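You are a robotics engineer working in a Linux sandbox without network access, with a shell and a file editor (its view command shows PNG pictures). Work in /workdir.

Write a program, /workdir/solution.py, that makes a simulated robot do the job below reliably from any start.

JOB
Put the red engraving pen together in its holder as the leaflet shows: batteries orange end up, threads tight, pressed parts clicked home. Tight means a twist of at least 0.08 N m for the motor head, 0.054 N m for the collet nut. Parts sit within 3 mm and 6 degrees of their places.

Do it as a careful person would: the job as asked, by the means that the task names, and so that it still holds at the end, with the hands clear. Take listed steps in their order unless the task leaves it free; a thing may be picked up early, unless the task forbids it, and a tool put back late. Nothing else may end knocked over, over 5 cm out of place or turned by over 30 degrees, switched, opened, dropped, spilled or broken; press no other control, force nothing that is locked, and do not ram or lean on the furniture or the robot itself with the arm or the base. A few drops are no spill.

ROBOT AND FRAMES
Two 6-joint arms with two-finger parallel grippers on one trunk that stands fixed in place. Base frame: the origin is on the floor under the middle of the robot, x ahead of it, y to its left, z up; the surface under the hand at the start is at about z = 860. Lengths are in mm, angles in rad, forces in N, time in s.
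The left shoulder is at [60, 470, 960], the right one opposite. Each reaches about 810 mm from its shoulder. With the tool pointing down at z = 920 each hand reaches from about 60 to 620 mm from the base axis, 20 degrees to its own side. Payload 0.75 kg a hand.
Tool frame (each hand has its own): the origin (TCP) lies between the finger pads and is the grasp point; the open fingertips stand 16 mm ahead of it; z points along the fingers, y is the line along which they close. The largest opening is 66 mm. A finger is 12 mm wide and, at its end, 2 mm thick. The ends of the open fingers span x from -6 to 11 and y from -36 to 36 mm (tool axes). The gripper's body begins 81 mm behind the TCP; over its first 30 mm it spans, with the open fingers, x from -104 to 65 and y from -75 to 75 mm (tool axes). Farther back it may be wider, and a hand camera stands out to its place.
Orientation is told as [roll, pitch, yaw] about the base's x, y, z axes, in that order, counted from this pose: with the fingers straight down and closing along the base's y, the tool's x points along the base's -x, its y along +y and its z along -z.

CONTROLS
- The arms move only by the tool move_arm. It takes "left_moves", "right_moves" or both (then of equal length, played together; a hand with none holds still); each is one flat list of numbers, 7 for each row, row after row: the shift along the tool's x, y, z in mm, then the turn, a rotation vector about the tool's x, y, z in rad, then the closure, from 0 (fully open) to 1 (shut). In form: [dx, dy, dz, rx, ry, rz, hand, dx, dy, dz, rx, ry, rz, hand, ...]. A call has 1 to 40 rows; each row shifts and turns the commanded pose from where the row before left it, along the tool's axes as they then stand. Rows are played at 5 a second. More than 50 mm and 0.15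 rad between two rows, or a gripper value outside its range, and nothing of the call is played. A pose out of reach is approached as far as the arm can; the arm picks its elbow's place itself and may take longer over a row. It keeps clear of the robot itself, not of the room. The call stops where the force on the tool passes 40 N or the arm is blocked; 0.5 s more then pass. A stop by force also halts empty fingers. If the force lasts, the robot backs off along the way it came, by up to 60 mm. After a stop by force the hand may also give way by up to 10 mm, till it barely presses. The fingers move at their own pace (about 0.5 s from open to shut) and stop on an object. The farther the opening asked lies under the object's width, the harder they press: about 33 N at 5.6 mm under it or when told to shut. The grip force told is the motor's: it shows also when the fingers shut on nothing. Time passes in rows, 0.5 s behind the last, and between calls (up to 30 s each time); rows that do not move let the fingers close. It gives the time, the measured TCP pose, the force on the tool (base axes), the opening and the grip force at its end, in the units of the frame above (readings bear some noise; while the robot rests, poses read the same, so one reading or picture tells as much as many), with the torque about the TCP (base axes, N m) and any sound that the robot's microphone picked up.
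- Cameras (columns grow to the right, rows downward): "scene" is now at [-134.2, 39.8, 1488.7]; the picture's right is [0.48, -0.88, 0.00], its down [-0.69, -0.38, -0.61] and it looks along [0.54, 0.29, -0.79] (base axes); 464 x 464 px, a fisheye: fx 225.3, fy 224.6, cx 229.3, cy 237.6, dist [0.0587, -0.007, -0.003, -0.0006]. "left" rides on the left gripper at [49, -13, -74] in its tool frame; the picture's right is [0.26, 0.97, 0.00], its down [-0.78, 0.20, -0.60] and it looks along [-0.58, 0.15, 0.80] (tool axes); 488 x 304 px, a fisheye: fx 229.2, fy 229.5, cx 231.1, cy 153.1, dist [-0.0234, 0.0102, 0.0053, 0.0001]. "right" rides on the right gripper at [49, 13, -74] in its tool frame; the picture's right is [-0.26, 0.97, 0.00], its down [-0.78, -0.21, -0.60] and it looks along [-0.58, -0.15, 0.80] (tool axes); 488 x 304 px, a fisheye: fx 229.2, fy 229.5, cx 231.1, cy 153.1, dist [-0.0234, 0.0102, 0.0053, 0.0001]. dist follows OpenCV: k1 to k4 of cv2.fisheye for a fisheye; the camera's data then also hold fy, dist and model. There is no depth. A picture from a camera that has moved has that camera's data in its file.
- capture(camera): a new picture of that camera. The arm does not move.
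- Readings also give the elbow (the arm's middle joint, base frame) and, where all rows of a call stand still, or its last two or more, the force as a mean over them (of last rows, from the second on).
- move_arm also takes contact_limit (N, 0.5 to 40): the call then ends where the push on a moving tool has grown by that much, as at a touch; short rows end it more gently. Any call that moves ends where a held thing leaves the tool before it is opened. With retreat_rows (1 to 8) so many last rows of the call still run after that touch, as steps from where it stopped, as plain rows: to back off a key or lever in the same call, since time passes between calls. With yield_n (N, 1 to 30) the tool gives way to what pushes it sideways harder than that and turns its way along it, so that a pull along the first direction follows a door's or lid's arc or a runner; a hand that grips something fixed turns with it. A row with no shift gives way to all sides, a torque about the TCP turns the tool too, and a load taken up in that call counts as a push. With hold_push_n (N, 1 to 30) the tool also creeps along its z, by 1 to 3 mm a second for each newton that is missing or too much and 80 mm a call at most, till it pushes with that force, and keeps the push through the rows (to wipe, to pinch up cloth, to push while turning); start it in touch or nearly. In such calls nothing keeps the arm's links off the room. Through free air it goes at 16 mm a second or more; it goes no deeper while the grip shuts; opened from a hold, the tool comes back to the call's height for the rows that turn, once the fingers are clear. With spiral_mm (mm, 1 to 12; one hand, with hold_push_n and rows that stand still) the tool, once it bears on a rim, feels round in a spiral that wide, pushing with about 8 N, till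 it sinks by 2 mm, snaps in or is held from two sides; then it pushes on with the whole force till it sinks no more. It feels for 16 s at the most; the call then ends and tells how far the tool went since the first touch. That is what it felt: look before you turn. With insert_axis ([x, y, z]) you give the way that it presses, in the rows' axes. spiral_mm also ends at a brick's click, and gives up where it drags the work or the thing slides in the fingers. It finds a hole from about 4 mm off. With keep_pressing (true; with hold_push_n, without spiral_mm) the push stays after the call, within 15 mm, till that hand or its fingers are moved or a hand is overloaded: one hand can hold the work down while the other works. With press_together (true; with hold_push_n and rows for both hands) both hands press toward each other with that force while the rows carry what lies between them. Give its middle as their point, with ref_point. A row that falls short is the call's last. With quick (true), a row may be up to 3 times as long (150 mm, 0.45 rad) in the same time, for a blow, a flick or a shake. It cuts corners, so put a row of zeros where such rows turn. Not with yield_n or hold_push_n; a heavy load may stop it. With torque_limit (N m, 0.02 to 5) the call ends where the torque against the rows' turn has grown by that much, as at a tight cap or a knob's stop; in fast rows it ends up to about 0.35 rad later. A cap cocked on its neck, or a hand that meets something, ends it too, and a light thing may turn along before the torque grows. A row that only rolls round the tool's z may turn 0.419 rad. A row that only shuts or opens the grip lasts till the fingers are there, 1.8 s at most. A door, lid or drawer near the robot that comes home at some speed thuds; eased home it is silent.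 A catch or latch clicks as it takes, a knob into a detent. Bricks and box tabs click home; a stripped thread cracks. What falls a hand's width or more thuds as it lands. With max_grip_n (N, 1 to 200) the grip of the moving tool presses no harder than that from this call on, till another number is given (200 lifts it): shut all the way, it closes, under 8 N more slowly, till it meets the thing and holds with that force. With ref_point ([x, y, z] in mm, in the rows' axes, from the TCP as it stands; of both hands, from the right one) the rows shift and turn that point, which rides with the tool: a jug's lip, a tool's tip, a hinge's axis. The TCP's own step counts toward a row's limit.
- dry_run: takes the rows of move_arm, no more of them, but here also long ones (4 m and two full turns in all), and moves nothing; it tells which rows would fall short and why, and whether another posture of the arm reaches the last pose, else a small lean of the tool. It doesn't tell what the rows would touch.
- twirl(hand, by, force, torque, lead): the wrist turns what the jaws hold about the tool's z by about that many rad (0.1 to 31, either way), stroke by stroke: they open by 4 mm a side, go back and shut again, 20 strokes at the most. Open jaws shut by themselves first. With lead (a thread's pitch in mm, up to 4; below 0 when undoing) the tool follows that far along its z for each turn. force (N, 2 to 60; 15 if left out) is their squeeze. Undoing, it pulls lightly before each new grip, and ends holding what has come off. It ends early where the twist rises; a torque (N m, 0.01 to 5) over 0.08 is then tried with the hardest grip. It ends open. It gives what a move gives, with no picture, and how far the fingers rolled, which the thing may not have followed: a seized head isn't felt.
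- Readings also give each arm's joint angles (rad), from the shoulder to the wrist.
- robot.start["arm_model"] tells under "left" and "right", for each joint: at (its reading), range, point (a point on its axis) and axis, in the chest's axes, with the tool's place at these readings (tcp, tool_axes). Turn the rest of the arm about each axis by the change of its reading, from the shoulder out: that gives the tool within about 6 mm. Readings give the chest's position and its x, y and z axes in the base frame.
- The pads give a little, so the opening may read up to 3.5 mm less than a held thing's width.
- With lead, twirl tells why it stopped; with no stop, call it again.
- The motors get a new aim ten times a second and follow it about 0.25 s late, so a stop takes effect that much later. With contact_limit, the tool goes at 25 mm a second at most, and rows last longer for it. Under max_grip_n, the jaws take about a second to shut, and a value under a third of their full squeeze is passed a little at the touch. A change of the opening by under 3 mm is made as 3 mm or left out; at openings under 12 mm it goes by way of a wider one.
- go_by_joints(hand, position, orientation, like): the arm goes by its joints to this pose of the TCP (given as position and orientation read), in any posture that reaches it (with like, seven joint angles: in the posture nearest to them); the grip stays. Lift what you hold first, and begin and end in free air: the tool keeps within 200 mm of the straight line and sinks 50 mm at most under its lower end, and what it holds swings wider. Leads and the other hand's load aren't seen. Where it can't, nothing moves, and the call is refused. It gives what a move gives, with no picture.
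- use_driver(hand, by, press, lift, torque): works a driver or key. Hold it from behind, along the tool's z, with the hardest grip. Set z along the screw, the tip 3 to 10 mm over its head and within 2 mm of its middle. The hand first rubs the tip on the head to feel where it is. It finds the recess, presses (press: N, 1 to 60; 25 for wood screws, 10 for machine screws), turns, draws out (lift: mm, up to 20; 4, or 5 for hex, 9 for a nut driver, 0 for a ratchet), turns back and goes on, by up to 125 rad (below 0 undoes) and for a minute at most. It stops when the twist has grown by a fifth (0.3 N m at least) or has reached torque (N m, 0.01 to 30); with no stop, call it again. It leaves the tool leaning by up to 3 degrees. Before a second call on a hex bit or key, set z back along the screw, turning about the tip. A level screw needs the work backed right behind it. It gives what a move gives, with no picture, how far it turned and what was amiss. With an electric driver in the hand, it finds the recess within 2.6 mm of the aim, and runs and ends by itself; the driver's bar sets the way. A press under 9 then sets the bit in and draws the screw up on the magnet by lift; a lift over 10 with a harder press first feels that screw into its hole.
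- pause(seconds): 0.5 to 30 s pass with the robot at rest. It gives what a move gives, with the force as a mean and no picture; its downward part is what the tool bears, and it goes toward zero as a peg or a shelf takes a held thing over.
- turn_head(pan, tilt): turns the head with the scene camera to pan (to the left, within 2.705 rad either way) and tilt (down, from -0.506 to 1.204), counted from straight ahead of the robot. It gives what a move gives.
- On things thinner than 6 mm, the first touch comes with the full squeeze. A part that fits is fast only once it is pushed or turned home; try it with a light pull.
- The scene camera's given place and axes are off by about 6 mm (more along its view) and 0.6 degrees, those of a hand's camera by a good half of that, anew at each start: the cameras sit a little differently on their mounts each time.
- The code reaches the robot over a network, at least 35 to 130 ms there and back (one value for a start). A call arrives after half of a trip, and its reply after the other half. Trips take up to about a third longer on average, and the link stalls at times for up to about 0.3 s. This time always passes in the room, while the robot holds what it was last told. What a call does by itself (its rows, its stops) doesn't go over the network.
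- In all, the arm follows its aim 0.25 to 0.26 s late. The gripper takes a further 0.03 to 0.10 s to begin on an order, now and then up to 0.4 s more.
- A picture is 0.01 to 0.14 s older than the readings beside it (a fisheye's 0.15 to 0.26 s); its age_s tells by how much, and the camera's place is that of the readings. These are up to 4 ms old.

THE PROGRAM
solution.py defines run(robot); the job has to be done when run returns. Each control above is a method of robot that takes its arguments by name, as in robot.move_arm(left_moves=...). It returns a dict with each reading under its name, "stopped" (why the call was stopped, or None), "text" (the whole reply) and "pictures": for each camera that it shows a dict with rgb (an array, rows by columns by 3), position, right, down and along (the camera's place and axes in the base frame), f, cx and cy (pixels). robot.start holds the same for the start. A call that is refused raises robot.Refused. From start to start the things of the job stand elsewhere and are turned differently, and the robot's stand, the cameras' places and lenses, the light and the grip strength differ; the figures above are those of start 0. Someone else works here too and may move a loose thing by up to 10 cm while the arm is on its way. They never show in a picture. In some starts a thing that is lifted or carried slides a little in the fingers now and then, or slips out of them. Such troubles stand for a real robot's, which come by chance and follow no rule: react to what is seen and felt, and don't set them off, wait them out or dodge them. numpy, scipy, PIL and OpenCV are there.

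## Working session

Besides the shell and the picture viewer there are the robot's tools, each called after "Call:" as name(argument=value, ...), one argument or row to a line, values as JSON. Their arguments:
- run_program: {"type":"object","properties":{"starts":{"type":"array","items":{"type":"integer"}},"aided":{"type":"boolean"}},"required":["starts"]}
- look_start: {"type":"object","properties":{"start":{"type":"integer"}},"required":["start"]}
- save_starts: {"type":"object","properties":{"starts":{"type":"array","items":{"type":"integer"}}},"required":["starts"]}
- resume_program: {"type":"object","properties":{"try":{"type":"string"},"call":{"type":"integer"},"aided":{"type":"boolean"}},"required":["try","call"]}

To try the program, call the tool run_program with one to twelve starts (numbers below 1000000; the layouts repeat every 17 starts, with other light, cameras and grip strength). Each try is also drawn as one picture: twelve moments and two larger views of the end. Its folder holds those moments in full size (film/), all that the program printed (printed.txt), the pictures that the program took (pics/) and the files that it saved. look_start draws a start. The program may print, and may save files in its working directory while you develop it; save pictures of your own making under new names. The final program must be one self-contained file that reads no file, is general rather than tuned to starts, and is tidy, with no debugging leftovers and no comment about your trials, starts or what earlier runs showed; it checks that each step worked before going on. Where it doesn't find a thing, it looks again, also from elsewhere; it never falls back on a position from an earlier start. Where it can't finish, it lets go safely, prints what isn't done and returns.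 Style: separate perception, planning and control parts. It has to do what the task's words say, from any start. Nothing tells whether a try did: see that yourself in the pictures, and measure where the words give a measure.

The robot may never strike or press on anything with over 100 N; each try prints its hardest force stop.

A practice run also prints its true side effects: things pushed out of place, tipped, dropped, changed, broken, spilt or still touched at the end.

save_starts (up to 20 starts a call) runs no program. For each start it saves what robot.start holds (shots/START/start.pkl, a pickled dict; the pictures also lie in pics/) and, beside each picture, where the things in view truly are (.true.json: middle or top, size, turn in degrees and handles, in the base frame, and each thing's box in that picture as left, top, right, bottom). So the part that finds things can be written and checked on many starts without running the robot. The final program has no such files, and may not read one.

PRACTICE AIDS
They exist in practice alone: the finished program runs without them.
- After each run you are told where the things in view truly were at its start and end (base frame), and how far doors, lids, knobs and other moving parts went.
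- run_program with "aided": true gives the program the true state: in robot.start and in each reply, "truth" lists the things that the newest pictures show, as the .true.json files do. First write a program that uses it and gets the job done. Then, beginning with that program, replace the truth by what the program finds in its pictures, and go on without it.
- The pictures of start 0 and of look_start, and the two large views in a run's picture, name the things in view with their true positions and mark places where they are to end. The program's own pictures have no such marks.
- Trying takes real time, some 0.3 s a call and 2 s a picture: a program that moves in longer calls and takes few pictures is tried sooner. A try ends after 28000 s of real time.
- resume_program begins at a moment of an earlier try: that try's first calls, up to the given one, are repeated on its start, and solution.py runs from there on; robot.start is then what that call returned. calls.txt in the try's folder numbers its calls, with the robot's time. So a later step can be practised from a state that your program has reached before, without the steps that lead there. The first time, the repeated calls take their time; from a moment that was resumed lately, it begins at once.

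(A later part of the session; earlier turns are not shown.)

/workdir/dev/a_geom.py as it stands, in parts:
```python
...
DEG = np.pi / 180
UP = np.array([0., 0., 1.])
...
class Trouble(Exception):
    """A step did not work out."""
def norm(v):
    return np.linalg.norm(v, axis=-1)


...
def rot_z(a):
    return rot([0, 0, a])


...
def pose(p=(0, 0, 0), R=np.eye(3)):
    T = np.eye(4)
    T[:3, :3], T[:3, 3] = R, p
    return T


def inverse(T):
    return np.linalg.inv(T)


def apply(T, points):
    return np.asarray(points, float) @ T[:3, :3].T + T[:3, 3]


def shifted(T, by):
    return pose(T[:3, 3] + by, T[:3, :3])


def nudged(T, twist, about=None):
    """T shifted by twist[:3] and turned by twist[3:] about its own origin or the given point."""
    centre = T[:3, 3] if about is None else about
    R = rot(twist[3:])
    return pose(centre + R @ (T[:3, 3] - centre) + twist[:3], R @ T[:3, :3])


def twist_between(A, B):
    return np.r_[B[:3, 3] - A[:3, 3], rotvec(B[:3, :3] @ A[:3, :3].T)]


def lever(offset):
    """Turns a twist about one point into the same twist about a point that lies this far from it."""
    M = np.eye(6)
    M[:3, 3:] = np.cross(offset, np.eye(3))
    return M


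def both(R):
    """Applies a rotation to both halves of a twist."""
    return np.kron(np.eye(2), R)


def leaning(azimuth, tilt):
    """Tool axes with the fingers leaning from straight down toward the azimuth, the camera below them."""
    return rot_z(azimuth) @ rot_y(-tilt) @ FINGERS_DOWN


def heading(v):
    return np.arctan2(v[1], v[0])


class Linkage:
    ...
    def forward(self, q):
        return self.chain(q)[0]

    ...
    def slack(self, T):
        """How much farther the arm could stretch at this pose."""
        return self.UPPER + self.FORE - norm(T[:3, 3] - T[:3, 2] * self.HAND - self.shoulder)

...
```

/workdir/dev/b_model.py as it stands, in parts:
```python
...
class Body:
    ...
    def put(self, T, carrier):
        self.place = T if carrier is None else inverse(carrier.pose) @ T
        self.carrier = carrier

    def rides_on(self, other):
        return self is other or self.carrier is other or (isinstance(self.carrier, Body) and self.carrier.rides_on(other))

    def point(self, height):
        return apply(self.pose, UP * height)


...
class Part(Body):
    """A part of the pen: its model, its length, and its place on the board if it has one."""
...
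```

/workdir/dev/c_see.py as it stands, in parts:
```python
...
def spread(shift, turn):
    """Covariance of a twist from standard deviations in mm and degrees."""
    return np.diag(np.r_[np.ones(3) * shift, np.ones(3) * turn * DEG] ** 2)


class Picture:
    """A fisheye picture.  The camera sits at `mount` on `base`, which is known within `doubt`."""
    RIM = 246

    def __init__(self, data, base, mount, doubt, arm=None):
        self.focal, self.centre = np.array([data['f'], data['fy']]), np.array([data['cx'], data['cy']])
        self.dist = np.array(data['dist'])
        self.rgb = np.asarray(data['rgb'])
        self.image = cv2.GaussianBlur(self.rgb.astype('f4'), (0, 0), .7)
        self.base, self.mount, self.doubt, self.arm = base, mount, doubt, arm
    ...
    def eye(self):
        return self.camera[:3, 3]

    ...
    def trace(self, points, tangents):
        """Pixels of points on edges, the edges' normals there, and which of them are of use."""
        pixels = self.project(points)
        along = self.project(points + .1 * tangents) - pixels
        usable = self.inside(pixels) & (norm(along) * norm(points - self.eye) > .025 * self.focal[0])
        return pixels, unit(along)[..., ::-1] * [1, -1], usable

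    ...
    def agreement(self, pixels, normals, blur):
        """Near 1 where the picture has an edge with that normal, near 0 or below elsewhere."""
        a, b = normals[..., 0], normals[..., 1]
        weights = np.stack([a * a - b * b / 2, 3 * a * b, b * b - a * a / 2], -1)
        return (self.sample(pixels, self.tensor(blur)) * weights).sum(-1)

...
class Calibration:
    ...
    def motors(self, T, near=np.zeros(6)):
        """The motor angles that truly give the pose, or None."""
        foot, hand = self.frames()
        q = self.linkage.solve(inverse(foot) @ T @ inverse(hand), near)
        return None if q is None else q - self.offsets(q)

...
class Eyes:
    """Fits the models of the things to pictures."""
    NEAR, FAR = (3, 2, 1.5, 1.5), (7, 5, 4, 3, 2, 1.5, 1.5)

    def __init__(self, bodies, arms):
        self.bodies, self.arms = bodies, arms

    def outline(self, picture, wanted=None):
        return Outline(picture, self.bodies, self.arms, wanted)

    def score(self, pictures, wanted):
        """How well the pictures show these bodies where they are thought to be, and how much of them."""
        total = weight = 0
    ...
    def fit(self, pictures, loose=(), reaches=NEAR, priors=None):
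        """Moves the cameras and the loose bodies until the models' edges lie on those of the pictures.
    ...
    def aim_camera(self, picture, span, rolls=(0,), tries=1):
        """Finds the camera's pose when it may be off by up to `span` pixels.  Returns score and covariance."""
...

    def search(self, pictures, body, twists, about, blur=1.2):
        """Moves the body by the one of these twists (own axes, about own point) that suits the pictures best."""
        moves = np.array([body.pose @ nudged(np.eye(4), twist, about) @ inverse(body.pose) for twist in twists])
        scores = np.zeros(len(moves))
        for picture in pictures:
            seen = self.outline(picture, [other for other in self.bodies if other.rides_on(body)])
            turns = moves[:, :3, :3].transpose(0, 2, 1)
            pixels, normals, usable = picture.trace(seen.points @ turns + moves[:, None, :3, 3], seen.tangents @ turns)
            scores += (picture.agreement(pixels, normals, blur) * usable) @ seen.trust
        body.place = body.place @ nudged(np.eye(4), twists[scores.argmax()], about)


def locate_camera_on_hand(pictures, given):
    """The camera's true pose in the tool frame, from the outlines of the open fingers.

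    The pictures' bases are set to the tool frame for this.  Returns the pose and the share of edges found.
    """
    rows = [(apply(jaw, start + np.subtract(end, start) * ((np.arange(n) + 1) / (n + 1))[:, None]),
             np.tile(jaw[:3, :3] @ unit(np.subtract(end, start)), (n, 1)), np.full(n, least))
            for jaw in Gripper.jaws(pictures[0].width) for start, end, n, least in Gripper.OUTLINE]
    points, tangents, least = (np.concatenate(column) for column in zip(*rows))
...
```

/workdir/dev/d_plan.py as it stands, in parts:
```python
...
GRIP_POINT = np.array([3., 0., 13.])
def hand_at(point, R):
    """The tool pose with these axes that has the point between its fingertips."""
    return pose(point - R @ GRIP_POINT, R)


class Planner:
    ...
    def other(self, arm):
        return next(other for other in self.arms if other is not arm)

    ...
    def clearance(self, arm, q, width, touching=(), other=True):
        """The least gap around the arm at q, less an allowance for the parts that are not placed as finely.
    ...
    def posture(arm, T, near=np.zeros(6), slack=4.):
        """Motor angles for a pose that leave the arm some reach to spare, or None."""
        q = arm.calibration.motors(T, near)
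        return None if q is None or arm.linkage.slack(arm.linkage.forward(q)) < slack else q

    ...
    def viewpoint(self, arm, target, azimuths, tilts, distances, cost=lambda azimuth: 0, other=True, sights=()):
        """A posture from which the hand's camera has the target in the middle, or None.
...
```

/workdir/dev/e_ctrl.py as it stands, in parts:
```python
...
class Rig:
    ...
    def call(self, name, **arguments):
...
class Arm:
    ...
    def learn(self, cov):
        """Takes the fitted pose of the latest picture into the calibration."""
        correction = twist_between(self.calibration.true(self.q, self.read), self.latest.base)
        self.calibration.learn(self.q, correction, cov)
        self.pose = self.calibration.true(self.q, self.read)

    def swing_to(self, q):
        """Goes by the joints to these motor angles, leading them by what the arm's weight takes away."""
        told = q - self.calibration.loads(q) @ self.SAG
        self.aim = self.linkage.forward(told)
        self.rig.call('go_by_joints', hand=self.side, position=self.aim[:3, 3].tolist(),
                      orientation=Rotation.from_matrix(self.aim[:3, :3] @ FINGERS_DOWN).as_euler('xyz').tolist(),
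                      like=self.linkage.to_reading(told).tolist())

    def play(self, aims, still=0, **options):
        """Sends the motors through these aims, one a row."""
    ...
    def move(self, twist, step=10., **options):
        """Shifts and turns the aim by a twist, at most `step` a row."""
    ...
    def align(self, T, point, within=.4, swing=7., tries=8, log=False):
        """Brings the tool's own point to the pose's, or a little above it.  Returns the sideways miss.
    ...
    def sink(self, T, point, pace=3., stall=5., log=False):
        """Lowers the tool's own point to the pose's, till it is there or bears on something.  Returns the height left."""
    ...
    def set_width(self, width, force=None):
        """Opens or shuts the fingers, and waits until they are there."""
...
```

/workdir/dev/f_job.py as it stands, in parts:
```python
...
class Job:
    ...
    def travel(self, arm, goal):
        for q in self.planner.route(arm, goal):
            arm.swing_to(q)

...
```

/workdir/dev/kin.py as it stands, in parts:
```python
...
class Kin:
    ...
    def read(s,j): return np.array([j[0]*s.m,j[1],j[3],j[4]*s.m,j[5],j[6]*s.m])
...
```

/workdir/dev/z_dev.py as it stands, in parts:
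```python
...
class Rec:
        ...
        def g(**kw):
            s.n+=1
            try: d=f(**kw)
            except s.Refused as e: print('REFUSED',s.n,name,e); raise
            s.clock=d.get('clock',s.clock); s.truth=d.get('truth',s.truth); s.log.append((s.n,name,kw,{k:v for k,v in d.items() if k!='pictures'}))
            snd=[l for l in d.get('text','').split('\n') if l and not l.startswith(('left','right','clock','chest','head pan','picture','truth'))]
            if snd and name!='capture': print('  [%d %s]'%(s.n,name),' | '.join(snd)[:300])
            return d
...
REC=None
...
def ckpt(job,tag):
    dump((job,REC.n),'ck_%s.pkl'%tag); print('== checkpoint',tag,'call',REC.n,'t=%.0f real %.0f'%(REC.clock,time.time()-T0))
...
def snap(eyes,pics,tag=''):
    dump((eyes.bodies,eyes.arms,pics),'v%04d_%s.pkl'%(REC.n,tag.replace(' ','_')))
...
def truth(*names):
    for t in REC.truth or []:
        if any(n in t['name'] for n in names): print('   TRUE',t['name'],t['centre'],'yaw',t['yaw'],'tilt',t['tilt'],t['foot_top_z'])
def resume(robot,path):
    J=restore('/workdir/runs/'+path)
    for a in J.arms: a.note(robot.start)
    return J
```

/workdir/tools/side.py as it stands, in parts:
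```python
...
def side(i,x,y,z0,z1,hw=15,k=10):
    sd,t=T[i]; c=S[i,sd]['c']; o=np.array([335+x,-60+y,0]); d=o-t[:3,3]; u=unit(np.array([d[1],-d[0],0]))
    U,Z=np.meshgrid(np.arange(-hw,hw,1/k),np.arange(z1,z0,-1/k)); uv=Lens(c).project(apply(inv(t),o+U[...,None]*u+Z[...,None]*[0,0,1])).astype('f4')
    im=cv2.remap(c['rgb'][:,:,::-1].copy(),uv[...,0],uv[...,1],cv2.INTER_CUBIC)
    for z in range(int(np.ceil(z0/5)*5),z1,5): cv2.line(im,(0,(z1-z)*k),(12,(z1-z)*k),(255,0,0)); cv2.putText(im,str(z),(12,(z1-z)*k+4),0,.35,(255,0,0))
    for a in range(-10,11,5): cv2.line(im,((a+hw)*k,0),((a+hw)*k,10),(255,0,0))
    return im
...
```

```bash
cd /workdir && cat dev/d_plan.py dev/e_ctrl.py
```

```text
# ======================================================================================================
# Planning
# ======================================================================================================

GRIP_POINT = np.array([3., 0., 13.])


def hand_at(point, R):
    """The tool pose with these axes that has the point between its fingertips."""
    return pose(point - R @ GRIP_POINT, R)


class Planner:
    """Finds postures and paths that are in reach and keep clear of the things and of the other arm."""
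    LINK_RADIUS = 42.
    TRAVEL_MARGIN = 16.

    def __init__(self, bodies, obstacles, arms):
        self.bodies, self.obstacles, self.arms = bodies, obstacles, arms

    def other(self, arm):
        return next(other for other in self.arms if other is not arm)

    @staticmethod
    def link_points(arm, q):
        shoulder, _, elbow, wrist = arm.linkage.chain(q)[1][:4]
        return np.vstack([np.linspace(shoulder, elbow, 8)[3:], np.linspace(elbow, wrist, 11)[1:]])

    def clearance(self, arm, q, width, touching=(), other=True):
        """The least gap around the arm at q, less an allowance for the parts that are not placed as finely.

        The fingers and what they hold may touch the bodies in `touching`.  `other` is True for the other
        arm as it stands, a list of its postures with its width, or False.
        """
        T = arm.calibration.true(q)
        fine = [apply(T, arm.gripper.fingers_skin(width))]
        fine += [apply(T @ body.place, body.skin) for body in self.bodies if body.carrier is arm and body not in touching]
        fine, frame, links = np.vstack(fine), apply(T, arm.gripper.frame_skin), self.link_points(arm, q)
        points = np.vstack([fine, frame, links])
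        allowance = np.r_[np.zeros(len(fine)), np.full(len(frame), 4), np.full(len(links), self.LINK_RADIUS)]
        gap = (points[:, 2] - allowance).min() - TABLE_Z
        for body in self.bodies + self.obstacles:
            if body.carrier not in self.arms:
                first = len(fine) * (body in touching)
                local = apply(inverse(body.pose), points[first:])
                extra = 5 * (body in self.obstacles)
                gap = min([gap] + [(shape.distance(local) - allowance[first:]).min() - extra for shape in body.shapes])
        partner = self.other(arm)
        for q_other, width_other in [(partner.q, partner.width)] if other is True else other or ():
            T_other = partner.calibration.true(q_other)
            gap = min(gap, (norm(points[:, None] - self.link_points(partner, q_other)).min(1) - allowance).min()
                      - self.LINK_RADIUS - 5)
            if norm(T_other[:3, 3] - T[:3, 3]) < 500:
                solids = partner.gripper.solids(T_other, width_other)
                solids += [(shape, T_other @ body.place) for body in self.bodies if body.carrier is partner for shape in body.shapes]
                gap = min([gap] + [(shape.distance(apply(inverse(F), points)) - allowance).min() - 12 for shape, F in solids])
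        return gap

    @staticmethod
    def posture(arm, T, near=np.zeros(6), slack=4.):
        """Motor angles for a pose that leave the arm some reach to spare, or None."""
        q = arm.calibration.motors(T, near)
        return None if q is None or arm.linkage.slack(arm.linkage.forward(q)) < slack else q

    @staticmethod
    def strain(arm, q):
        """How awkward a posture is for fine moves: stretched out, or with the wrist straight or twisted."""
        slack = arm.linkage.slack(arm.linkage.forward(q))
        return 12 / slack + 4 * max(0, .45 - abs(q[4])) + .25 * q[3] ** 2 + max(0, abs(q[5]) - 2.6) * 3

    def leg_is_clear(self, arm, start, end, margin):
        reach = np.abs(end - start) @ [600, 550, 450, 180, 230, 110] + 1e-6
        done = 0.
        while done < 1:
            gap = self.clearance(arm, start + (end - start) * done, arm.width)
            if gap < margin:
                return False
            done += max(gap - margin, 10) / reach
        return True

    def detours(self, arm, q):
        """Postures above this one and drawn back from it."""
        T = arm.calibration.true(q)
        back = unit((arm.linkage.shoulder - T[:3, 3]) * [1, 1, 0])
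        shifts = [UP * rise + away for rise in (0, 40, 90, 160, 240) for away in (0, 70 * back, 160 * back, np.array([-110, 0, 0]))]
        found = [self.posture(arm, shifted(T, shift), q) for shift in shifts[1:]]
        return [via for via in found if via is not None and self.clearance(arm, via, arm.width) > self.TRAVEL_MARGIN]

    def route(self, arm, goal):
        """Postures to go through on the way to the goal, the goal last."""
        start, checked = arm.q, {}
        leaving, arriving = (min(self.TRAVEL_MARGIN, self.clearance(arm, q, arm.width) - 2) for q in (start, goal))
        if self.leg_is_clear(arm, start, goal, max(min(leaving, arriving), 8)):
            return [goal]

        def clear(a, b):
            if (id(a), id(b)) not in checked:
                margin = min(leaving if a is start else self.TRAVEL_MARGIN, arriving if b is goal else self.TRAVEL_MARGIN)
                checked[id(a), id(b)] = self.leg_is_clear(arm, a, b, margin)
            return checked[id(a), id(b)]

        first, last = self.detours(arm, start), self.detours(arm, goal)
        paths = [[start, via, goal] for via in first + last] + [[start, a, b, goal] for a in first for b in last]
        paths.sort(key=lambda path: norm(np.diff(path, axis=0) * [1, 1, .8, .3, .4, .2]).sum() + .1 * len(path))
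        for path in paths:
            if clear(*path[:2]) and clear(*path[-2:]) and clear(*path[1:3]):
                return path[1:]
        raise Trouble(f'the {arm.side} arm has no clear way')

    @staticmethod
    def cheapest(options, gap_of, wanted, least):
        """Of (cost, choice) pairs the best, where each mm by which the gap falls short of `wanted` costs too."""
        best, lowest = None, np.inf
        for cost, choice in sorted(options, key=lambda option: option[0]):
            if cost >= lowest:
                break
            gap = gap_of(choice)
            cost += 2 * max(0, 1 - (gap - least) / (wanted - least)) ** 2
            if gap >= least and cost < lowest:
                best, lowest = choice, cost
        return lowest, best

    def viewpoint(self, arm, target, azimuths, tilts, distances, cost=lambda azimuth: 0, other=True, sights=()):
        """A posture from which the hand's camera has the target in the middle, or None.

        Tilts and distances are listed with the best first.  The other hand must not hide the `sights`.
        """
        options = []
        for azimuth, (i, tilt), (j, distance) in itertools.product(azimuths, enumerate(tilts), enumerate(distances)):
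            R = leaning(azimuth, tilt * DEG)
            T = pose(target - R @ (arm.mount[:3, 3] + arm.mount[:3, 2] * distance), R)
            q = self.posture(arm, T)
            if q is not None:
                options.append((cost(azimuth) + .15 * i + .25 * j + .3 * self.strain(arm, q), q))
        partner = self.other(arm)

        def gap_of(q):
            eye = apply(arm.calibration.true(q), arm.mount[:3, 3])
            q_other, width = (partner.q, partner.width) if other is True else other[0] if other else (None, None)
            for shape, T in partner.gripper.solids(partner.calibration.true(q_other), width) if len(sights) else ():
                if shape.hides(apply(inverse(T), sights), apply(inverse(T), eye), 1.).any():
                    return -1
            return self.clearance(arm, q, 66, other=other)

        return self.cheapest(options, gap_of, 25, 12)[1]

    def parking(self, arm):
        """A posture that leaves the work to the other arm."""
        options = []
        for waist, radius, height in itertools.product((15, 30, 45, 60, 75), (230, 300), (1080, 1140, 1200)):
            R = leaning(arm.linkage.mirror * waist * DEG, 15 * DEG)
            point = arm.linkage.shoulder * [1, 1, 0] + rot_z(arm.linkage.mirror * waist * DEG) @ [radius, 0, height]
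            q = self.posture(arm, pose(point, R))
            if q is not None:
                options.append((abs(waist - 45) / 60 + (height - 1080) / 200 + (radius - 230) / 300, q))
        return self.cheapest(options, lambda q: self.clearance(arm, q, 66, other=False), 45, 15)[1]


# ======================================================================================================
# Control
# ======================================================================================================

class Rig:
    """The robot: makes the calls and keeps both arms' readings up to date."""

    def __init__(self, robot):
        self.robot, self.text, self.stopped = robot, '', None
        self.arms = [Arm(self, side, robot.start) for side in ('left', 'right')]

    def call(self, name, **arguments):
        try:
            reply = getattr(self.robot, name)(**arguments)
        except self.robot.Refused as refusal:
            raise Trouble(f'{name} was refused: {refusal}') from None
        if 'left_position' in reply:
            self.text, self.stopped = reply['text'], reply['stopped']
            for arm in self.arms:
                arm.note(reply)
        return reply


class Arm:
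    """One arm.  `pose` is the true pose of its tool, `aim` the pose that its motors were last told.

    The joints are soft and stick, so the aim has to lead the wanted pose; `lead` is that twist.
    """
    STIFFNESS = np.array([43., 265., 227., 10.4, 37., 10.4]) * 1e3
    SAG = np.array([.010, .0065, .012])
    FULL_WIDTH = 66.

    def __init__(self, rig, side, start):
        model = start['arm_model'][side]
        self.rig, self.side, self.latest = rig, side, None
        self.linkage = Linkage(side, np.add(model['point'][1], np.round(start['chest position'])))
        self.calibration = Calibration(self.linkage)
        given = camera_pose(start['pictures'][side])
        self.mount = self.given_mount = inverse(self.linkage.forward(self.linkage.from_reading(model['at']))) @ given
        self.gripper = Gripper(self.mount)
        self.note(start)
        self.aim, self.closure = None, 0.

    def note(self, reply):
        self.q = self.linkage.from_reading(reply[f'{self.side}_joint angles'])
        R = Rotation.from_euler('xyz', reply[f'{self.side}_orientation']).as_matrix() @ FINGERS_DOWN
        self.read = pose(reply[f'{self.side}_position'], R)
        self.pose = self.calibration.true(self.q, self.read)
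        self.width = reply[f'{self.side}_grip_width']
        self.force, self.torque = np.array(reply[f'{self.side}_contact_force']), np.array(reply[f'{self.side}_torque'])

    def picture(self, data=None):
        data = data or self.rig.call('capture', camera=self.side)['pictures'][self.side]
        self.read = camera_pose(data) @ inverse(self.given_mount)
        self.pose = self.calibration.true(self.q, self.read)
        self.latest = Picture(data, self.pose, self.mount, self.calibration.doubt(self.q), self)
        return self.latest

    def learn(self, cov):
        """Takes the fitted pose of the latest picture into the calibration."""
        correction = twist_between(self.calibration.true(self.q, self.read), self.latest.base)
        self.calibration.learn(self.q, correction, cov)
        self.pose = self.calibration.true(self.q, self.read)

    def swing_to(self, q):
        """Goes by the joints to these motor angles, leading them by what the arm's weight takes away."""
        told = q - self.calibration.loads(q) @ self.SAG
        self.aim = self.linkage.forward(told)
        self.rig.call('go_by_joints', hand=self.side, position=self.aim[:3, 3].tolist(),
                      orientation=Rotation.from_matrix(self.aim[:3, :3] @ FINGERS_DOWN).as_euler('xyz').tolist(),
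                      like=self.linkage.to_reading(told).tolist())

    def play(self, aims, still=0, **options):
        """Sends the motors through these aims, one a row."""
        rows = []
        for aim in aims:
            step = inverse(self.aim) @ aim
            rows += [*step[:3, 3], *rotvec(step[:3, :3]), self.closure]
            self.aim = aim
        rows += [0, 0, 0, 0, 0, 0, self.closure] * still
        self.rig.call('move_arm', **{f'{self.side}_moves': [float(x) for x in rows]}, **options)
        if self.rig.stopped:
            self.aim = None
            raise Trouble(f'the {self.side} arm was stopped: {self.rig.stopped}')

    def move(self, twist, step=10., **options):
        """Shifts and turns the aim by a twist, at most `step` a row."""
        if self.aim is None:
            self.swing_to(self.q)
        twist = np.r_[twist, np.zeros(6 - len(twist))]
        if self.linkage.slack(nudged(self.aim, twist)) < .5:
            raise Trouble(f'a pose is out of the {self.side} arm\'s reach')
        rows = min(40, int(max(norm(twist[:3]) / step, norm(twist[3:]) / .08)) + 1)
        self.play([nudged(self.aim, twist * (i + 1) / rows) for i in range(rows)], **options)

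    def glide(self, T, step=10.):
        """Moves the tool straight to a pose."""
        q = self.calibration.motors(T, self.q)
        if q is None:
            raise Trouble(f'a pose is out of the {self.side} arm\'s reach')
        self.move(twist_between(self.read, self.linkage.forward(q)), step)

    def miss(self, T, point):
        """How far the tool's own point lies from where the pose would have it."""
        return apply(T, point) - apply(self.pose, point)

    def outward(self):
        return unit((self.pose[:3, 3] - self.linkage.shoulder) * [1, 1, 0])

    def approach(self, T, point, log=False):
        """Comes down to a pose in free air, to within a few mm."""
        for _ in range(9):
            miss, turn = self.miss(T, point), twist_between(self.pose, T)[3:]
            if log: print('      approach', REC.n, miss, turn / DEG)
            turn = turn * (norm(turn) > .8 * DEG)
            if -4 < miss[2] < 3 and norm(miss[:2]) < 2 and not turn.any():
                break
            shift = np.r_[miss[:2], miss[2] if miss[2] > 0 else max(miss[2] * .6, -25)]
            self.move(np.r_[shift - np.cross(turn, self.pose[:3, :3] @ point), turn] * .9, 5.)

    def align(self, T, point, within=.4, swing=7., tries=8, log=False):
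        """Brings the tool's own point to the pose's, or a little above it.  Returns the sideways miss.

        The joints stick and jump in small moves, so each try takes a run-up, always from the same side.
        """
        for i in range(tries):
            miss, outward = self.miss(T, point), self.outward()
            if log: print('      align', REC.n, miss)
            if norm(miss[:2]) < within * (1 + i / tries) and -3 < miss[2] < 1.5:
                break
            shift = .7 * miss + UP * max(0, -miss @ outward)
            aside = np.cross(UP, outward) * swing
            self.play([shifted(self.aim, shift + aside * a + UP * h) for a, h in
                       ((1, 28), (1, 28), (.5, 24), (0, 18), (0, 12), (0, 8), (0, 4), (0, 0))], 1)
        return norm(self.miss(T, point)[:2])

    def sink(self, T, point, pace=3., stall=5., log=False):
        """Lowers the tool's own point to the pose's, till it is there or bears on something.  Returns the height left."""
        lowest, idle = np.inf, 0.
        while True:
            miss, outward = self.miss(T, point), self.outward()
            if log: print('      sink', REC.n, miss, self.force)
            if -miss[2] < lowest - .7:
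                lowest, idle = -miss[2], 0.
            if miss[2] > -.7 or idle >= stall:
                return -miss[2]
            down = np.clip(-miss[2] * .8, 1.5, pace)
            self.move(outward * np.clip(miss @ outward * .5, -.15 * down, .15 * down) * (not idle) - UP * down, 1.6)
            idle += down

    def search_hole(self, force, spiral):
        """Lets the robot feel for a hole under the tool and push into it."""
        lag = self.aim[:3, 3] - self.read[:3, 3]
        self.play([], 2, hold_push_n=force, spiral_mm=spiral, insert_axis=(-self.pose[2, :3]).tolist())
        self.aim[:3, 3] = self.read[:3, 3] + lag

    def set_width(self, width, force=None):
        """Opens or shuts the fingers, and waits until they are there."""
        if self.aim is None:
            self.swing_to(self.q)
        self.closure = float(np.clip(1 - width / self.FULL_WIDTH, 0, 1))
        self.play([], 1, **({} if force is None else {'max_grip_n': force}))
```

```bash
cd /workdir && cat dev/f_job.py dev/z_dev.py dev/xc.py dev/x8.py
```

```text
# ======================================================================================================
# The job
# ======================================================================================================

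class Job:
    def __init__(self, robot):
        self.rig = Rig(robot)
        self.arms = self.rig.arms
        self.board = Body('board', BOARD)
        self.holder = Body('holder', HOLDER, pose(HOLDER_AT), self.board)
        self.parts = {name: Part(name) for name in Part.KINDS}
        self.bodies, self.obstacles = [self.board, self.holder], []
        for part in self.parts.values():
            if part.home:
                part.place, part.carrier = pose(part.home), self.board
                self.bodies.append(part)
        self.eyes, self.planner = Eyes(self.bodies, self.arms), Planner(self.bodies, self.obstacles, self.arms)

    def travel(self, arm, goal):
        for q in self.planner.route(arm, goal):
            arm.swing_to(q)

    def look(self, arms, loose=(), reaches=Eyes.NEAR, tag='', span=8):
        self.rig.call('pause', seconds=.5)
        pictures = [arm.picture() for arm in arms]
        before = [p.base for p in pictures], [b.pose for b, _ in loose]
        priors = {p: p.base for p in pictures}
        for p in pictures:
            self.eyes.aim_camera(p, span, (-1, 0, 1), 1)
        cov = self.eyes.fit(pictures, loose, reaches, priors)
        for arm, picture in zip(arms, pictures):
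            arm.learn(cov[picture])
        print(' look', REC.n, tag, *['%s %s %.2f' % (p.arm.side[0], twist_between(b, p.base) * [1, 1, 1, 57, 57, 57], self.eyes.score([p], None)[0]) for b, p in zip(before[0], pictures)])
        for T, (b, _) in zip(before[1], loose):
            print('     ', b.name, b.pose[:3, 3], 'axis', b.pose[:2, 2] / DEG, 'yaw %.1f' % (heading(b.pose[:, 0]) / DEG), 'moved', twist_between(T, b.pose) * [1, 1, 1, 57, 57, 57], 'sd', np.sqrt(np.diag(cov[b])) * [1, 1, 1, 57, 57, 57], *['%.2f/%.0f' % self.eyes.score([p], [b]) for p in pictures])
        snap(self.eyes, pictures, tag)
        return pictures

    def calibrate(self, arm):
        target = self.holder.point(20)
        toward = heading(target - arm.linkage.shoulder)
        for i, (turn, tilts, distances) in enumerate([(0, (15, 25), (260, 300)), (-35, (30, 40), (220, 260)), (35, (25, 35), (220, 260))]):
            q = self.planner.viewpoint(arm, target, toward + (turn + np.array([0, -10, 10, -20, 20])) * DEG, tilts, distances, lambda a: abs(a - toward - turn * DEG))
            self.travel(arm, q)
            picture = arm.picture()
            if i == 0:
                arm.mount, found = locate_camera_on_hand([picture], arm.given_mount)
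                print('mount', twist_between(arm.given_mount, arm.mount), found)
            b = picture.base
            score, cov = self.eyes.aim_camera(picture, 40 if i == 0 else 16, (-6, -3, 0, 3, 6) if i == 0 else (-2, 0, 2), 2)
            arm.learn(cov)
            print('cal', REC.n, arm.side, score, twist_between(b, picture.base) * [1, 1, 1, 57, 57, 57])
            snap(self.eyes, [picture], 'cal')


# ---- development harness (not part of the final program) ----
import pickle, time, traceback, io, os, sys
np.set_printoptions(precision=2,suppress=True,linewidth=200)
class Rec:
    def __init__(s,r): s.r=r; s.start=r.start; s.Refused=r.Refused; s.n=0; s.log=[]; s.clock=r.start.get('clock',0); s.truth=r.start.get('truth')
    def __getattr__(s,name):
        f=getattr(s.r,name)
        def g(**kw):
            s.n+=1
            try: d=f(**kw)
            except s.Refused as e: print('REFUSED',s.n,name,e); raise
            s.clock=d.get('clock',s.clock); s.truth=d.get('truth',s.truth); s.log.append((s.n,name,kw,{k:v for k,v in d.items() if k!='pictures'}))
            snd=[l for l in d.get('text','').split('\n') if l and not l.startswith(('left','right','clock','chest','head pan','picture','truth'))]
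            if snd and name!='capture': print('  [%d %s]'%(s.n,name),' | '.join(snd)[:300])
            return d
        return g
REC=None
class Pk(pickle.Pickler):
    def persistent_id(s,o):
        if o is REC: return 'robot'
        if isinstance(o,type) and globals().get(o.__name__) is o and o.__module__==Rec.__module__: return o.__name__
        if isinstance(o,dict) and o and all(isinstance(k,float) for k in o): return 'empty'
        if isinstance(o,np.ndarray) and o.dtype==np.float32 and o.ndim==3: return 'none'
class Up(pickle.Unpickler):
    def persistent_load(s,k): return REC if k=='robot' else {} if k=='empty' else None if k=='none' else globals()[k]
def dump(o,f): 
    with open(f,'wb') as h: Pk(h).dump(o)
def load(f): return Up(open(f,'rb')).load()
def revive(p): p.image=cv2.GaussianBlur(p.rgb.astype('f4'),(0,0),.7); return p
def ckpt(job,tag):
    dump((job,REC.n),'ck_%s.pkl'%tag); print('== checkpoint',tag,'call',REC.n,'t=%.0f real %.0f'%(REC.clock,time.time()-T0))
def restore(path):
    job,REC.n=load(path); return job
def overlay(eyes,p,sc=2,wanted=None):
    im=cv2.resize(np.ascontiguousarray(p.rgb[:,:,::-1]),None,fx=sc,fy=sc,interpolation=cv2.INTER_CUBIC); o=eyes.outline(p,wanted); off,c=p.find_edges(o.pixels,o.normals,2)
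    for u,r,k in zip(o.pixels,off,c): cv2.circle(im,tuple(np.round(((u+.5)*sc-.5)*8).astype(int).tolist()),6,(0,255,0) if abs(r)<.6 and k>2 else (255,0,255),-1,cv2.LINE_AA,3)
    return np.ascontiguousarray(im[::-1,::-1]) if p.arm else im
def snap(eyes,pics,tag=''):
    dump((eyes.bodies,eyes.arms,pics),'v%04d_%s.pkl'%(REC.n,tag.replace(' ','_')))
def run(robot):
    global REC,T0
    REC=Rec(robot); T0=time.time()
    try: main(REC)
    except Exception: traceback.print_exc(file=sys.stdout)
    finally:
        pickle.dump(REC.log,open('log.pkl','wb')); print('calls',REC.n,'real %.0f'%(time.time()-T0)); print(' '*3000)
def truth(*names):
    for t in REC.truth or []:
        if any(n in t['name'] for n in names): print('   TRUE',t['name'],t['centre'],'yaw',t['yaw'],'tilt',t['tilt'],t['foot_top_z'])
def resume(robot,path):
    J=restore('/workdir/runs/'+path)
    for a in J.arms: a.note(robot.start)
    return J
HELD=spread((.5,.3,.5),(1,1,.5)); STAND=spread((.6,.6,.1),(.3,.3,2)); PEN=spread((.3,.3,.2),(.7,.7,1))
def pick(J,a,part,h,az,tilt,opening,force,lift=50,log=0):
    R=leaning(az*DEG,tilt*DEG); g=lambda d=0:shifted(hand_at(part.point(h),R),UP*d); top=max(part.length-h,0)+8
    print('pick',part.name,'clearance',J.planner.clearance(a,J.planner.posture(a,g()),opening,[part]),'slack',a.linkage.slack(g()))
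    J.travel(a,J.planner.posture(a,g(top+30))); a.set_width(opening)
    a.approach(g(top),GRIP_POINT,log)
    J.look([a],[(part,STAND)],tag='pre')
    n=REC.n; a.approach(g(7),GRIP_POINT,log); a.align(g(4),GRIP_POINT,.7,min(7,(opening-part.wide)/2-1.5),log=log); a.sink(g(),GRIP_POINT,log=log); print('  lowered',REC.n-n,a.miss(g(),GRIP_POINT))
    a.set_width(0,force); print('  grip',a.width,a.miss(g(),GRIP_POINT))
    J.look([a],[(part,STAND)],tag='shut'); part.put(part.pose,a)
    a.move(UP*(lift+12),4)
Part.wide=property(lambda s:2*np.abs(s.skin[:,0]).max())
def observe(J,a,tgt,az,tilts=(45,35,55),d=(160,190)):
    q=J.planner.viewpoint(a,tgt,(az+np.array([0,15,-15,30,-30]))*DEG,tilts,d,lambda x:abs(x-az*DEG),sights=np.array([tgt])); J.travel(a,q)
def seat(a,part,base,z,az=None):
    """tool pose that puts the part's foot at height z on base's axis"""
    F=base.pose@pose(UP*z); T=F@inverse(part.place)
    if az is not None: T=F@pose(R=rot_z(az*DEG-heading(T[:3,2])))@inverse(part.place)
    return T
def main(robot):
    J=resume(robot,'008_start13/ck_cal.pkl'); L,R=J.arms; P=J.planner
    b=J.parts['barrel']; H=J.holder; foot=lambda:b.place[:3,3]
    pick(J,L,b,70,-90,45,44,20,log=1)
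    J.travel(L,P.posture(L,seat(L,b,H,42+30))); observe(J,R,H.point(50),15)
    J.look([L,R],[(b,HELD)],tag='hover'); ckpt(J,'held')
    for off in ((0,0),(1,0),(0,-1),(-1,1)):
        g=lambda z:shifted(seat(L,b,H,42+z),np.r_[off,0])
        L.approach(g(7),foot(),1)
        J.look([L,R],[(b,HELD)],tag='hover'); truth('barrel')
        L.align(g(3),foot(),log=1)
        left=L.sink(g(-6),foot(),log=1)
        if left>2:
            t=REC.clock; L.search_hole(5,2); print(off,'t',REC.clock-t,b.pose[:3,3],b.pose[:2,2]/DEG,L.force,L.width)
        J.look([L,R],[(b,HELD*4)],tag='in'); truth('barrel','holder')
        for i in range(8):
            L.move(UP*12,4); print('up',b.pose[:3,3],L.force)
            if b.pose[2,3]>922: break
        J.look([L,R],[(b,HELD*4)],tag='hover')
```

```bash
cd /workdir && python - <<'E'
import re
s=open('dev/e_ctrl.py').read()
s=s.replace("SAG = np.array([.010, .0065, .012])","SAG = np.array([.0117, .007, .014])\n    FRICTION = np.array([.003, .0085, .0075, .004, .0035, .004])")
old=s[s.index("    def glide(self"):s.index("    def miss(self")]
new='''    def lead(self, q, sense):
        """The aim that holds the motors at q while each joint is about to move in the given sense."""
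        loads = self.calibration.loads(q)
        friction = self.FRICTION * np.r_[1, abs(loads[1, 0]), 1, 1, 1, 1]
        return self.linkage.forward(q - loads @ self.SAG + friction * sense)

    def follow(self, poses, still=0, **options):
        """Moves the tool through these poses, one a row, leading each joint by its friction."""
        if self.aim is None:
            self.swing_to(self.q)
        path = [self.calibration.motors(self.pose, self.q)]
        for T in poses:
            path.append(self.calibration.motors(T, path[-1]))
            if path[-1] is None:
                raise Trouble(f'a pose is out of the {self.side} arm\\'s reach')
        steps = np.diff(path, axis=0)
        senses = np.tanh(8 * steps / (norm(steps)[:, None] + 1e-6))
        self.play([self.lead(path[0], .7 * senses[0])] + [self.lead(q, sense) for q, sense in zip(path[1:], senses)], still, **options)

    def glide(self, T, step=6., **options):
        """Moves the tool straight to a pose."""
        twist = twist_between(self.pose, T)
        rows = min(36, int(max(norm(twist[:3]) / step, norm(twist[3:]) / .06)) + 1)
        self.follow([nudged(self.pose, twist * (i + 1) / rows) for i in range(rows)], **options)

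    def relax(self):
        """Takes all push out of the joints without moving them."""
        twist = twist_between(self.aim, self.lead(self.calibration.motors(self.pose, self.q), 0))
        self.move(twist, 15.)

'''
s=s.replace(old,new)
old=s[s.index("    def align(self"):s.index("    def sink(self")]
new='''    def align(self, T, point, within=.4, swing=7., tries=8, log=False):
        """Brings the tool's own point to the pose's, or a little above it.  Returns the sideways miss.

        The joints stick and jump in small moves, so each try takes a run-up, always from the same side.
        """
        for i in range(tries):
            miss, turn, outward = self.miss(T, point), twist_between(self.pose, T)[3:], self.outward()
            if log: print('      align', REC.n, miss, turn / DEG)
            turning = norm(turn) > .7 * DEG * (1 + i / tries)
            if norm(miss[:2]) < within * (1 + i / tries) and -2.5 < miss[2] < 1.5 and not turning:
                break
            shift = .7 * miss + UP * max(0, -miss @ outward)
            aim = nudged(self.aim, np.r_[shift, turn * turning], apply(self.aim, point))
            aside = np.cross(UP, outward) * swing
            self.play([shifted(aim, aside * a + UP * h) for a, h in
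                       ((1, 28), (1, 28), (.5, 24), (0, 18), (0, 12), (0, 8), (0, 4), (0, 0))], 1)
        return norm(self.miss(T, point)[:2])

'''
s=s.replace(old,new)
open('dev/e_ctrl.py','w').write(s)

s=open('dev/c_see.py').read()
old=s[s.index("    def search(self, pictures"):s.index("def locate_camera_on_hand")]
new='''    def search(self, pictures, body, cov, blur=1.2):
        """Moves the body to the pose that suits the pictures best, among poses spread as the covariance says."""
        twists = self.DRAWS @ np.linalg.cholesky(cov).T
        T = body.pose
        moves = np.array([T @ nudged(np.eye(4), twist) for twist in twists]) @ inverse(T)
        scores = -.1 * (self.DRAWS ** 2).sum(1)
        for picture in pictures:
            seen = self.outline(picture, [other for other in self.bodies if other.rides_on(body)])
            turns = moves[:, :3, :3].transpose(0, 2, 1)
            pixels, normals, usable = picture.trace(seen.points @ turns + moves[:, None, :3, 3], seen.tangents @ turns)
            scores += (picture.agreement(pixels, normals, blur) * usable) @ seen.trust
        body.place = body.place @ nudged(np.eye(4), twists[scores.argmax()])


'''
s=s.replace(old,new)
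s=s.replace("    NEAR, FAR = (3, 2, 1.5, 1.5), (7, 5, 4, 3, 2, 1.5, 1.5)\n","    NEAR, FAR = (3, 2, 1.5, 1.5), (7, 5, 4, 3, 2, 1.5, 1.5)\n    DRAWS = np.random.default_rng(0).normal(size=(600, 6)) * np.linspace(0, 2, 600)[:, None]\n")
s=s.replace('''class Picture:
    """A fisheye''','''def spread_about(frame, shift, turn):
    """The same for a twist along the axes of a frame and about its origin, as seen by what the frame lies in."""
    M = lever(-frame[:3, 3]) @ both(frame[:3, :3])
    return M @ spread(shift, turn) @ M.T


class Picture:
    """A fisheye''')
open('dev/c_see.py','w').write(s)
E
cat > dev/xc.py <<'E'
Part.wide=property(lambda s:2*np.abs(s.skin[:,0]).max())
def doubt(J,b,k=1):
    if b is J.holder: return spread((.6,.6,.03),(.03,.03,.8))*k*k
    if isinstance(b.carrier,Arm): return spread_about(inverse(b.place)@pose(GRIP_POINT),(.7,.3,.7),(.7,3,.7))*k*k
    if b.carrier is J.holder: return spread_about(pose(UP*15),(.15,.15,.1),(.8,.8,.8))*k*k
    if b.carrier is J.board or b.carrier is None: return spread((.6,.6,.1),(.5,.5,2))*k*k
    return spread((.2,.2,2),(.5,.5,.1))*k*k
def look(J,arms,bodies,tag='',k=1,span=8):
    J.rig.call('pause', seconds=.5); t0=time.process_time()
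    pictures=[a.picture() for a in arms]; loose=[(b,doubt(J,b,k)) for b in bodies]
    before=[p.base for p in pictures],[b.pose for b in bodies]
    priors={p:p.base for p in pictures}; priors.update({b:b.place for b in bodies})
    for p in pictures: J.eyes.aim_camera(p,span,(-1,0,1),1)
    for b,c in loose: J.eyes.search(pictures,b,c)
    cov=J.eyes.fit(pictures,loose,Eyes.NEAR,priors)
    for a,p in zip(arms,pictures): a.learn(cov[p])
    D=np.array([1,1,1,57,57,57])
    print(' look',REC.n,tag,'cpu %.1f'%(time.process_time()-t0),*['%s %s %.2f'%(p.arm.side[0],twist_between(b,p.base)*D,J.eyes.score([p],None)[0]) for b,p in zip(before[0],pictures)])
    for T,b in zip(before[1],bodies):
        print('     ',b.name,b.pose[:3,3],'axis',b.pose[:2,2]/DEG,'yaw %.1f'%(heading(b.pose[:,0])/DEG),'moved',twist_between(T,b.pose)*D,*['%.2f/%.0f'%J.eyes.score([p],[b]) for p in pictures])
    snap(J.eyes,pictures,tag); return pictures
def pick(J,a,part,h,az,tilt,opening,force,lift=50,log=0):
    R=leaning(az*DEG,tilt*DEG); g=lambda d=0:shifted(hand_at(part.point(h),R),UP*d); top=max(part.length-h,0)+8
    print('pick',part.name,'clearance',J.planner.clearance(a,J.planner.posture(a,g()),opening,[part]),'slack',a.linkage.slack(g()))
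    J.travel(a,J.planner.posture(a,g(top+25))); a.set_width(opening)
    a.glide(g(top)); print('  glide miss',a.miss(g(top),GRIP_POINT))
    look(J,[a],[part],'pre')
    n=REC.n; a.glide(g(5)); a.align(g(4),GRIP_POINT,.7,min(7,(opening-part.wide)/2-1.5),log=log); a.sink(g(),GRIP_POINT,log=log); print('  lowered',REC.n-n,a.miss(g(),GRIP_POINT))
    a.set_width(0,force); print('  grip',a.width,a.miss(g(),GRIP_POINT))
    look(J,[a],[part],'shut'); part.put(part.pose,a); T=a.pose
    for d in (6,15,lift):
        a.glide(shifted(T,UP*d),3 if d<20 else 8); print('  lift miss',a.miss(shifted(T,UP*d),GRIP_POINT))
def observe(J,a,tgt,az,tilts=(45,35,55),d=(160,190)):
    q=J.planner.viewpoint(a,tgt,(az+np.array([0,15,-15,30,-30]))*DEG,tilts,d,lambda x:abs(x-az*DEG),sights=np.array([tgt])); J.travel(a,q)
def seat(a,part,base,z,az=None):
    """tool pose that puts the part's foot at height z on base's axis"""
    F=base.pose@pose(UP*z); T=F@inverse(part.place)
    if az is not None: T=F@pose(R=rot_z(az*DEG-heading(T[:3,2])))@inverse(part.place)
    return T
def peck(J,a,part,base,z,others,az=None,within=.35,depth=5,tries=6,log=1):
    foot=lambda:part.place[:3,3]; g=lambda d:seat(a,part,base,z+d,az)
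    a.glide(g(8)); print('  glide miss',a.miss(g(8),foot()))
    for i in range(tries):
        look(J,J.arms,others+[part],'hover')
        a.align(g(3),foot(),within,log=log)
        left=a.sink(g(-depth),foot(),log=log)
        print('  peck',i,'left',left)
        if left<depth-2.5: return True
        look(J,J.arms,others+[part],'rim'); print('   rim miss',a.miss(g(0),foot()))
        a.glide(g(8)); print('  glide miss',a.miss(g(8),foot()))
def lower(J,a,part,base,z,az=None,log=1):
    return a.sink(seat(a,part,base,z,az),part.place[:3,3],pace=5,stall=8,log=log)
def release(J,a,part,base,width,up=40):
    a.relax(); a.set_width(width); part.put(part.pose,base); T=a.pose
    a.glide(shifted(T,UP*up)); print('  retreat miss',a.miss(shifted(T,UP*up),GRIP_POINT))
E
cat > dev/x11.py <<'E'
def main(robot):
    J=resume(robot,'008_start13/ck_cal.pkl'); L,R=J.arms; P=J.planner
    b=J.parts['barrel']; H=J.holder
    pick(J,L,b,55,-90,45,44,200,log=1)
    J.travel(L,P.posture(L,seat(L,b,H,42+30))); observe(J,R,H.point(50),15)
    look(J,[L,R],[H,b],'hover'); ckpt(J,'held')
    if not peck(J,L,b,H,42,[H]): return
    print('left',lower(J,L,b,H,11))
    look(J,[L,R],[H,b],'in'); truth('barrel','holder')
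    release(J,L,b,H,44,60)
    look(J,[L,R],[H,b],'free'); truth('barrel','holder'); ckpt(J,'barrel')
E
./mk x11
```

```text
(no output)
```

Call:
resume_program(
  try="008_start13",
  call=19,
  aided=true,
)

```text
start 13: the program ran to its end; ended at 27 s after 2 calls; force stops 0; side effects: none; picture: runs/019_start13/film.png
truly, at the start (base frame, mm): battery barrel middle [383.0, 34.0, 917.0], turned -90.0 degrees; battery middle [383.0, 89.0, 891.0], turned -90.0 degrees; battery middle [328.0, 89.0, 891.0], turned -90.0 degrees; rubber grip sleeve middle [456.0, -201.0, 872.0], turned 97.0 degrees; motor head middle [380.0, -152.0, 902.0], turned -90.0 degrees; nose ring middle [275.0, -5.0, 873.0], turned -90.0 degrees; yellow-banded burr middle [295.0, -152.0, 893.0], turned -90.0 degrees; collet nut middle [271.0, 52.0, 877.0], turned -90.0 degrees; clear guard cap middle [321.0, -233.0, 878.0], turned -53.0 degrees; pen parts board middle [335.0, -60.0, 872.0], turned -90.0 degrees; assembly holder middle [355.0, -60.0, 890.0], turned -90.0 degrees; engraving pen leaflet middle [322.0, -509.0, 993.0], turned -90.0 degrees; polishing cloth middle [335.0, 246.0, 861.0], its own corners [[236.0, 353.0, 861.0], [225.0, 159.0, 861.0], [422.0, 146.0, 862.0], [433.0, 340.0, 862.0]], 100% lying open; heart stencil middle [530.0, -235.0, 860.0], turned -94.0 degrees; star stencil middle [535.0, -370.0, 860.0], turned -87.0 degrees; leaf stencil middle [530.0, 35.0, 860.0], turned -92.0 degrees
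truly, at the end (base frame, mm): battery barrel middle [383.0, 34.0, 917.0], turned -90.0 degrees; battery middle [383.0, 89.0, 891.0], turned -90.0 degrees; battery middle [328.0, 89.0, 891.0], turned -90.0 degrees; rubber grip sleeve middle [456.0, -201.0, 872.0], turned 97.0 degrees; motor head middle [380.0, -152.0, 902.0], turned -90.0 degrees; nose ring middle [275.0, -5.0, 873.0], turned -90.0 degrees; clear guard cap middle [321.0, -233.0, 878.0], turned -53.0 degrees; assembly holder middle [355.0, -60.0, 890.0], turned -90.0 degrees; pen parts board middle [335.0, -60.0, 872.0], turned -90.0 degrees; leaf stencil middle [530.0, 35.0, 860.0], turned -92.0 degrees; polishing cloth middle [335.0, 246.0, 861.0], its own corners [[236.0, 353.0, 861.0], [225.0, 159.0, 861.0], [422.0, 146.0, 862.0], [433.0, 340.0, 862.0]], 100% lying open; engraving pen leaflet middle [322.0, -509.0, 993.0], turned -90.0 degrees; diamond stencil middle [535.0, -100.0, 860.0], turned -88.0 degrees; silver polish tin lid middle [505.0, 250.0, 879.0], turned -90.0 degrees; top left drawer unit drawer middle [453.0, 35.0, 744.0], slid to 0.0 (shut 0.0, open 475.0); silver polish tin middle [505.0, 250.0, 870.0], turned -90.0 degrees
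truly, parts that move: top left drawer unit drawer slides from 0 (shut) to 475 (open) mm: 0 at the start, 0 to 0 on the way, 0 at the end
```

```bash
cd /workdir && ./pr 19
```

```text
pick barrel clearance 32.78911596170231 slack 157.6298815406293
Traceback (most recent call last):
 File "solution.py", line 1177, in run
 try: main(REC)
 ~~~~^^^^^
 File "solution.py", line 1246, in main
 pick(J,L,b,55,-90,45,44,200,log=1)
 ~~~~^^^^^^^^^^^^^^^^^^^^^^^^^^^^^^
 File "solution.py", line 1213, in pick
 a.glide(g(top)); print(' glide miss',a.miss(g(top),GRIP_POINT))
 ~~~~~~~^^^^^^^^
 File "solution.py", line 1009, in glide
 self.follow([nudged(self.pose, twist * (i + 1) / rows) for i in range(rows)], **options)
 ~~~~~~~~~~~^^^^^^^^^^^^^^^^^^^^^^^^^^^^^^^^^^^^^^^^^^^^^^^^^^^^^^^^^^^^^^^^^^^^^^^^^^^^^
 File "solution.py", line 1003, in follow
 self.play([self.lead(path[0], .7 * senses[0])] + [self.lead(q, sense) for q, sense in zip(path[1:], senses)], still, **options)
 ~~~~~~~~~^^^^^^^^^^^^^^^^^^^^^^^^^
TypeError: 'numpy.ndarray' object is not callable
calls 21 real 3
 
```

```bash
cd /workdir && sed -i 's/def lead(/def leading(/; s/self\.lead(/self.leading(/g' dev/e_ctrl.py && ./mk x11
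```

```text
(no output)
```

Call:
resume_program(
  try="008_start13",
  call=19,
  aided=true,
)

```text
start 13: the program ran to its end; ended at 95 s after 63 calls; force stops 0; side effects: none; picture: runs/020_start13/film.png
truly, at the start (base frame, mm): battery barrel middle [383.0, 34.0, 917.0], turned -90.0 degrees; battery middle [383.0, 89.0, 891.0], turned -90.0 degrees; battery middle [328.0, 89.0, 891.0], turned -90.0 degrees; rubber grip sleeve middle [456.0, -201.0, 872.0], turned 97.0 degrees; motor head middle [380.0, -152.0, 902.0], turned -90.0 degrees; nose ring middle [275.0, -5.0, 873.0], turned -90.0 degrees; yellow-banded burr middle [295.0, -152.0, 893.0], turned -90.0 degrees; collet nut middle [271.0, 52.0, 877.0], turned -90.0 degrees; clear guard cap middle [321.0, -233.0, 878.0], turned -53.0 degrees; pen parts board middle [335.0, -60.0, 872.0], turned -90.0 degrees; assembly holder middle [355.0, -60.0, 890.0], turned -90.0 degrees; engraving pen leaflet middle [322.0, -509.0, 993.0], turned -90.0 degrees; polishing cloth middle [335.0, 246.0, 861.0], its own corners [[236.0, 353.0, 861.0], [225.0, 159.0, 861.0], [422.0, 146.0, 862.0], [433.0, 340.0, 862.0]], 100% lying open; heart stencil middle [530.0, -235.0, 860.0], turned -94.0 degrees; star stencil middle [535.0, -370.0, 860.0], turned -87.0 degrees; leaf stencil middle [530.0, 35.0, 860.0], turned -92.0 degrees
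truly, at the end (base frame, mm): battery barrel middle [355.0, -60.0, 929.0], turned -91.0 degrees; rubber grip sleeve middle [456.0, -201.0, 872.0], turned 97.0 degrees; motor head middle [380.0, -152.0, 902.0], turned -90.0 degrees; nose ring middle [275.0, -5.0, 873.0], turned -90.0 degrees; yellow-banded burr middle [295.0, -152.0, 893.0], turned -90.0 degrees; collet nut middle [271.0, 52.0, 877.0], turned -90.0 degrees; clear guard cap middle [321.0, -233.0, 878.0], turned -53.0 degrees; assembly holder middle [355.0, -60.0, 890.0], turned -90.0 degrees; pen parts board middle [335.0, -60.0, 872.0], turned -90.0 degrees; diamond stencil middle [535.0, -100.0, 860.0], turned -88.0 degrees; leaf stencil middle [530.0, 35.0, 860.0], turned -92.0 degrees; heart stencil middle [530.0, -235.0, 860.0], turned -94.0 degrees; top left drawer unit drawer middle [453.0, 35.0, 744.0], slid to 0.0 (shut 0.0, open 475.0); polishing cloth middle [335.0, 246.0, 861.0], its own corners [[236.0, 353.0, 861.0], [225.0, 159.0, 861.0], [422.0, 146.0, 862.0], [433.0, 340.0, 862.0]], 100% lying open; air plant middle [691.0, -101.0, 1011.0], turned -90.0 degrees; silver polish tin lid middle [505.0, 250.0, 879.0], turned -90.0 degrees
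truly, parts that move: top left drawer unit drawer slides from 0 (shut) to 475 (open) mm: 0 at the start, 0 to 0 on the way, 0 at the end
```

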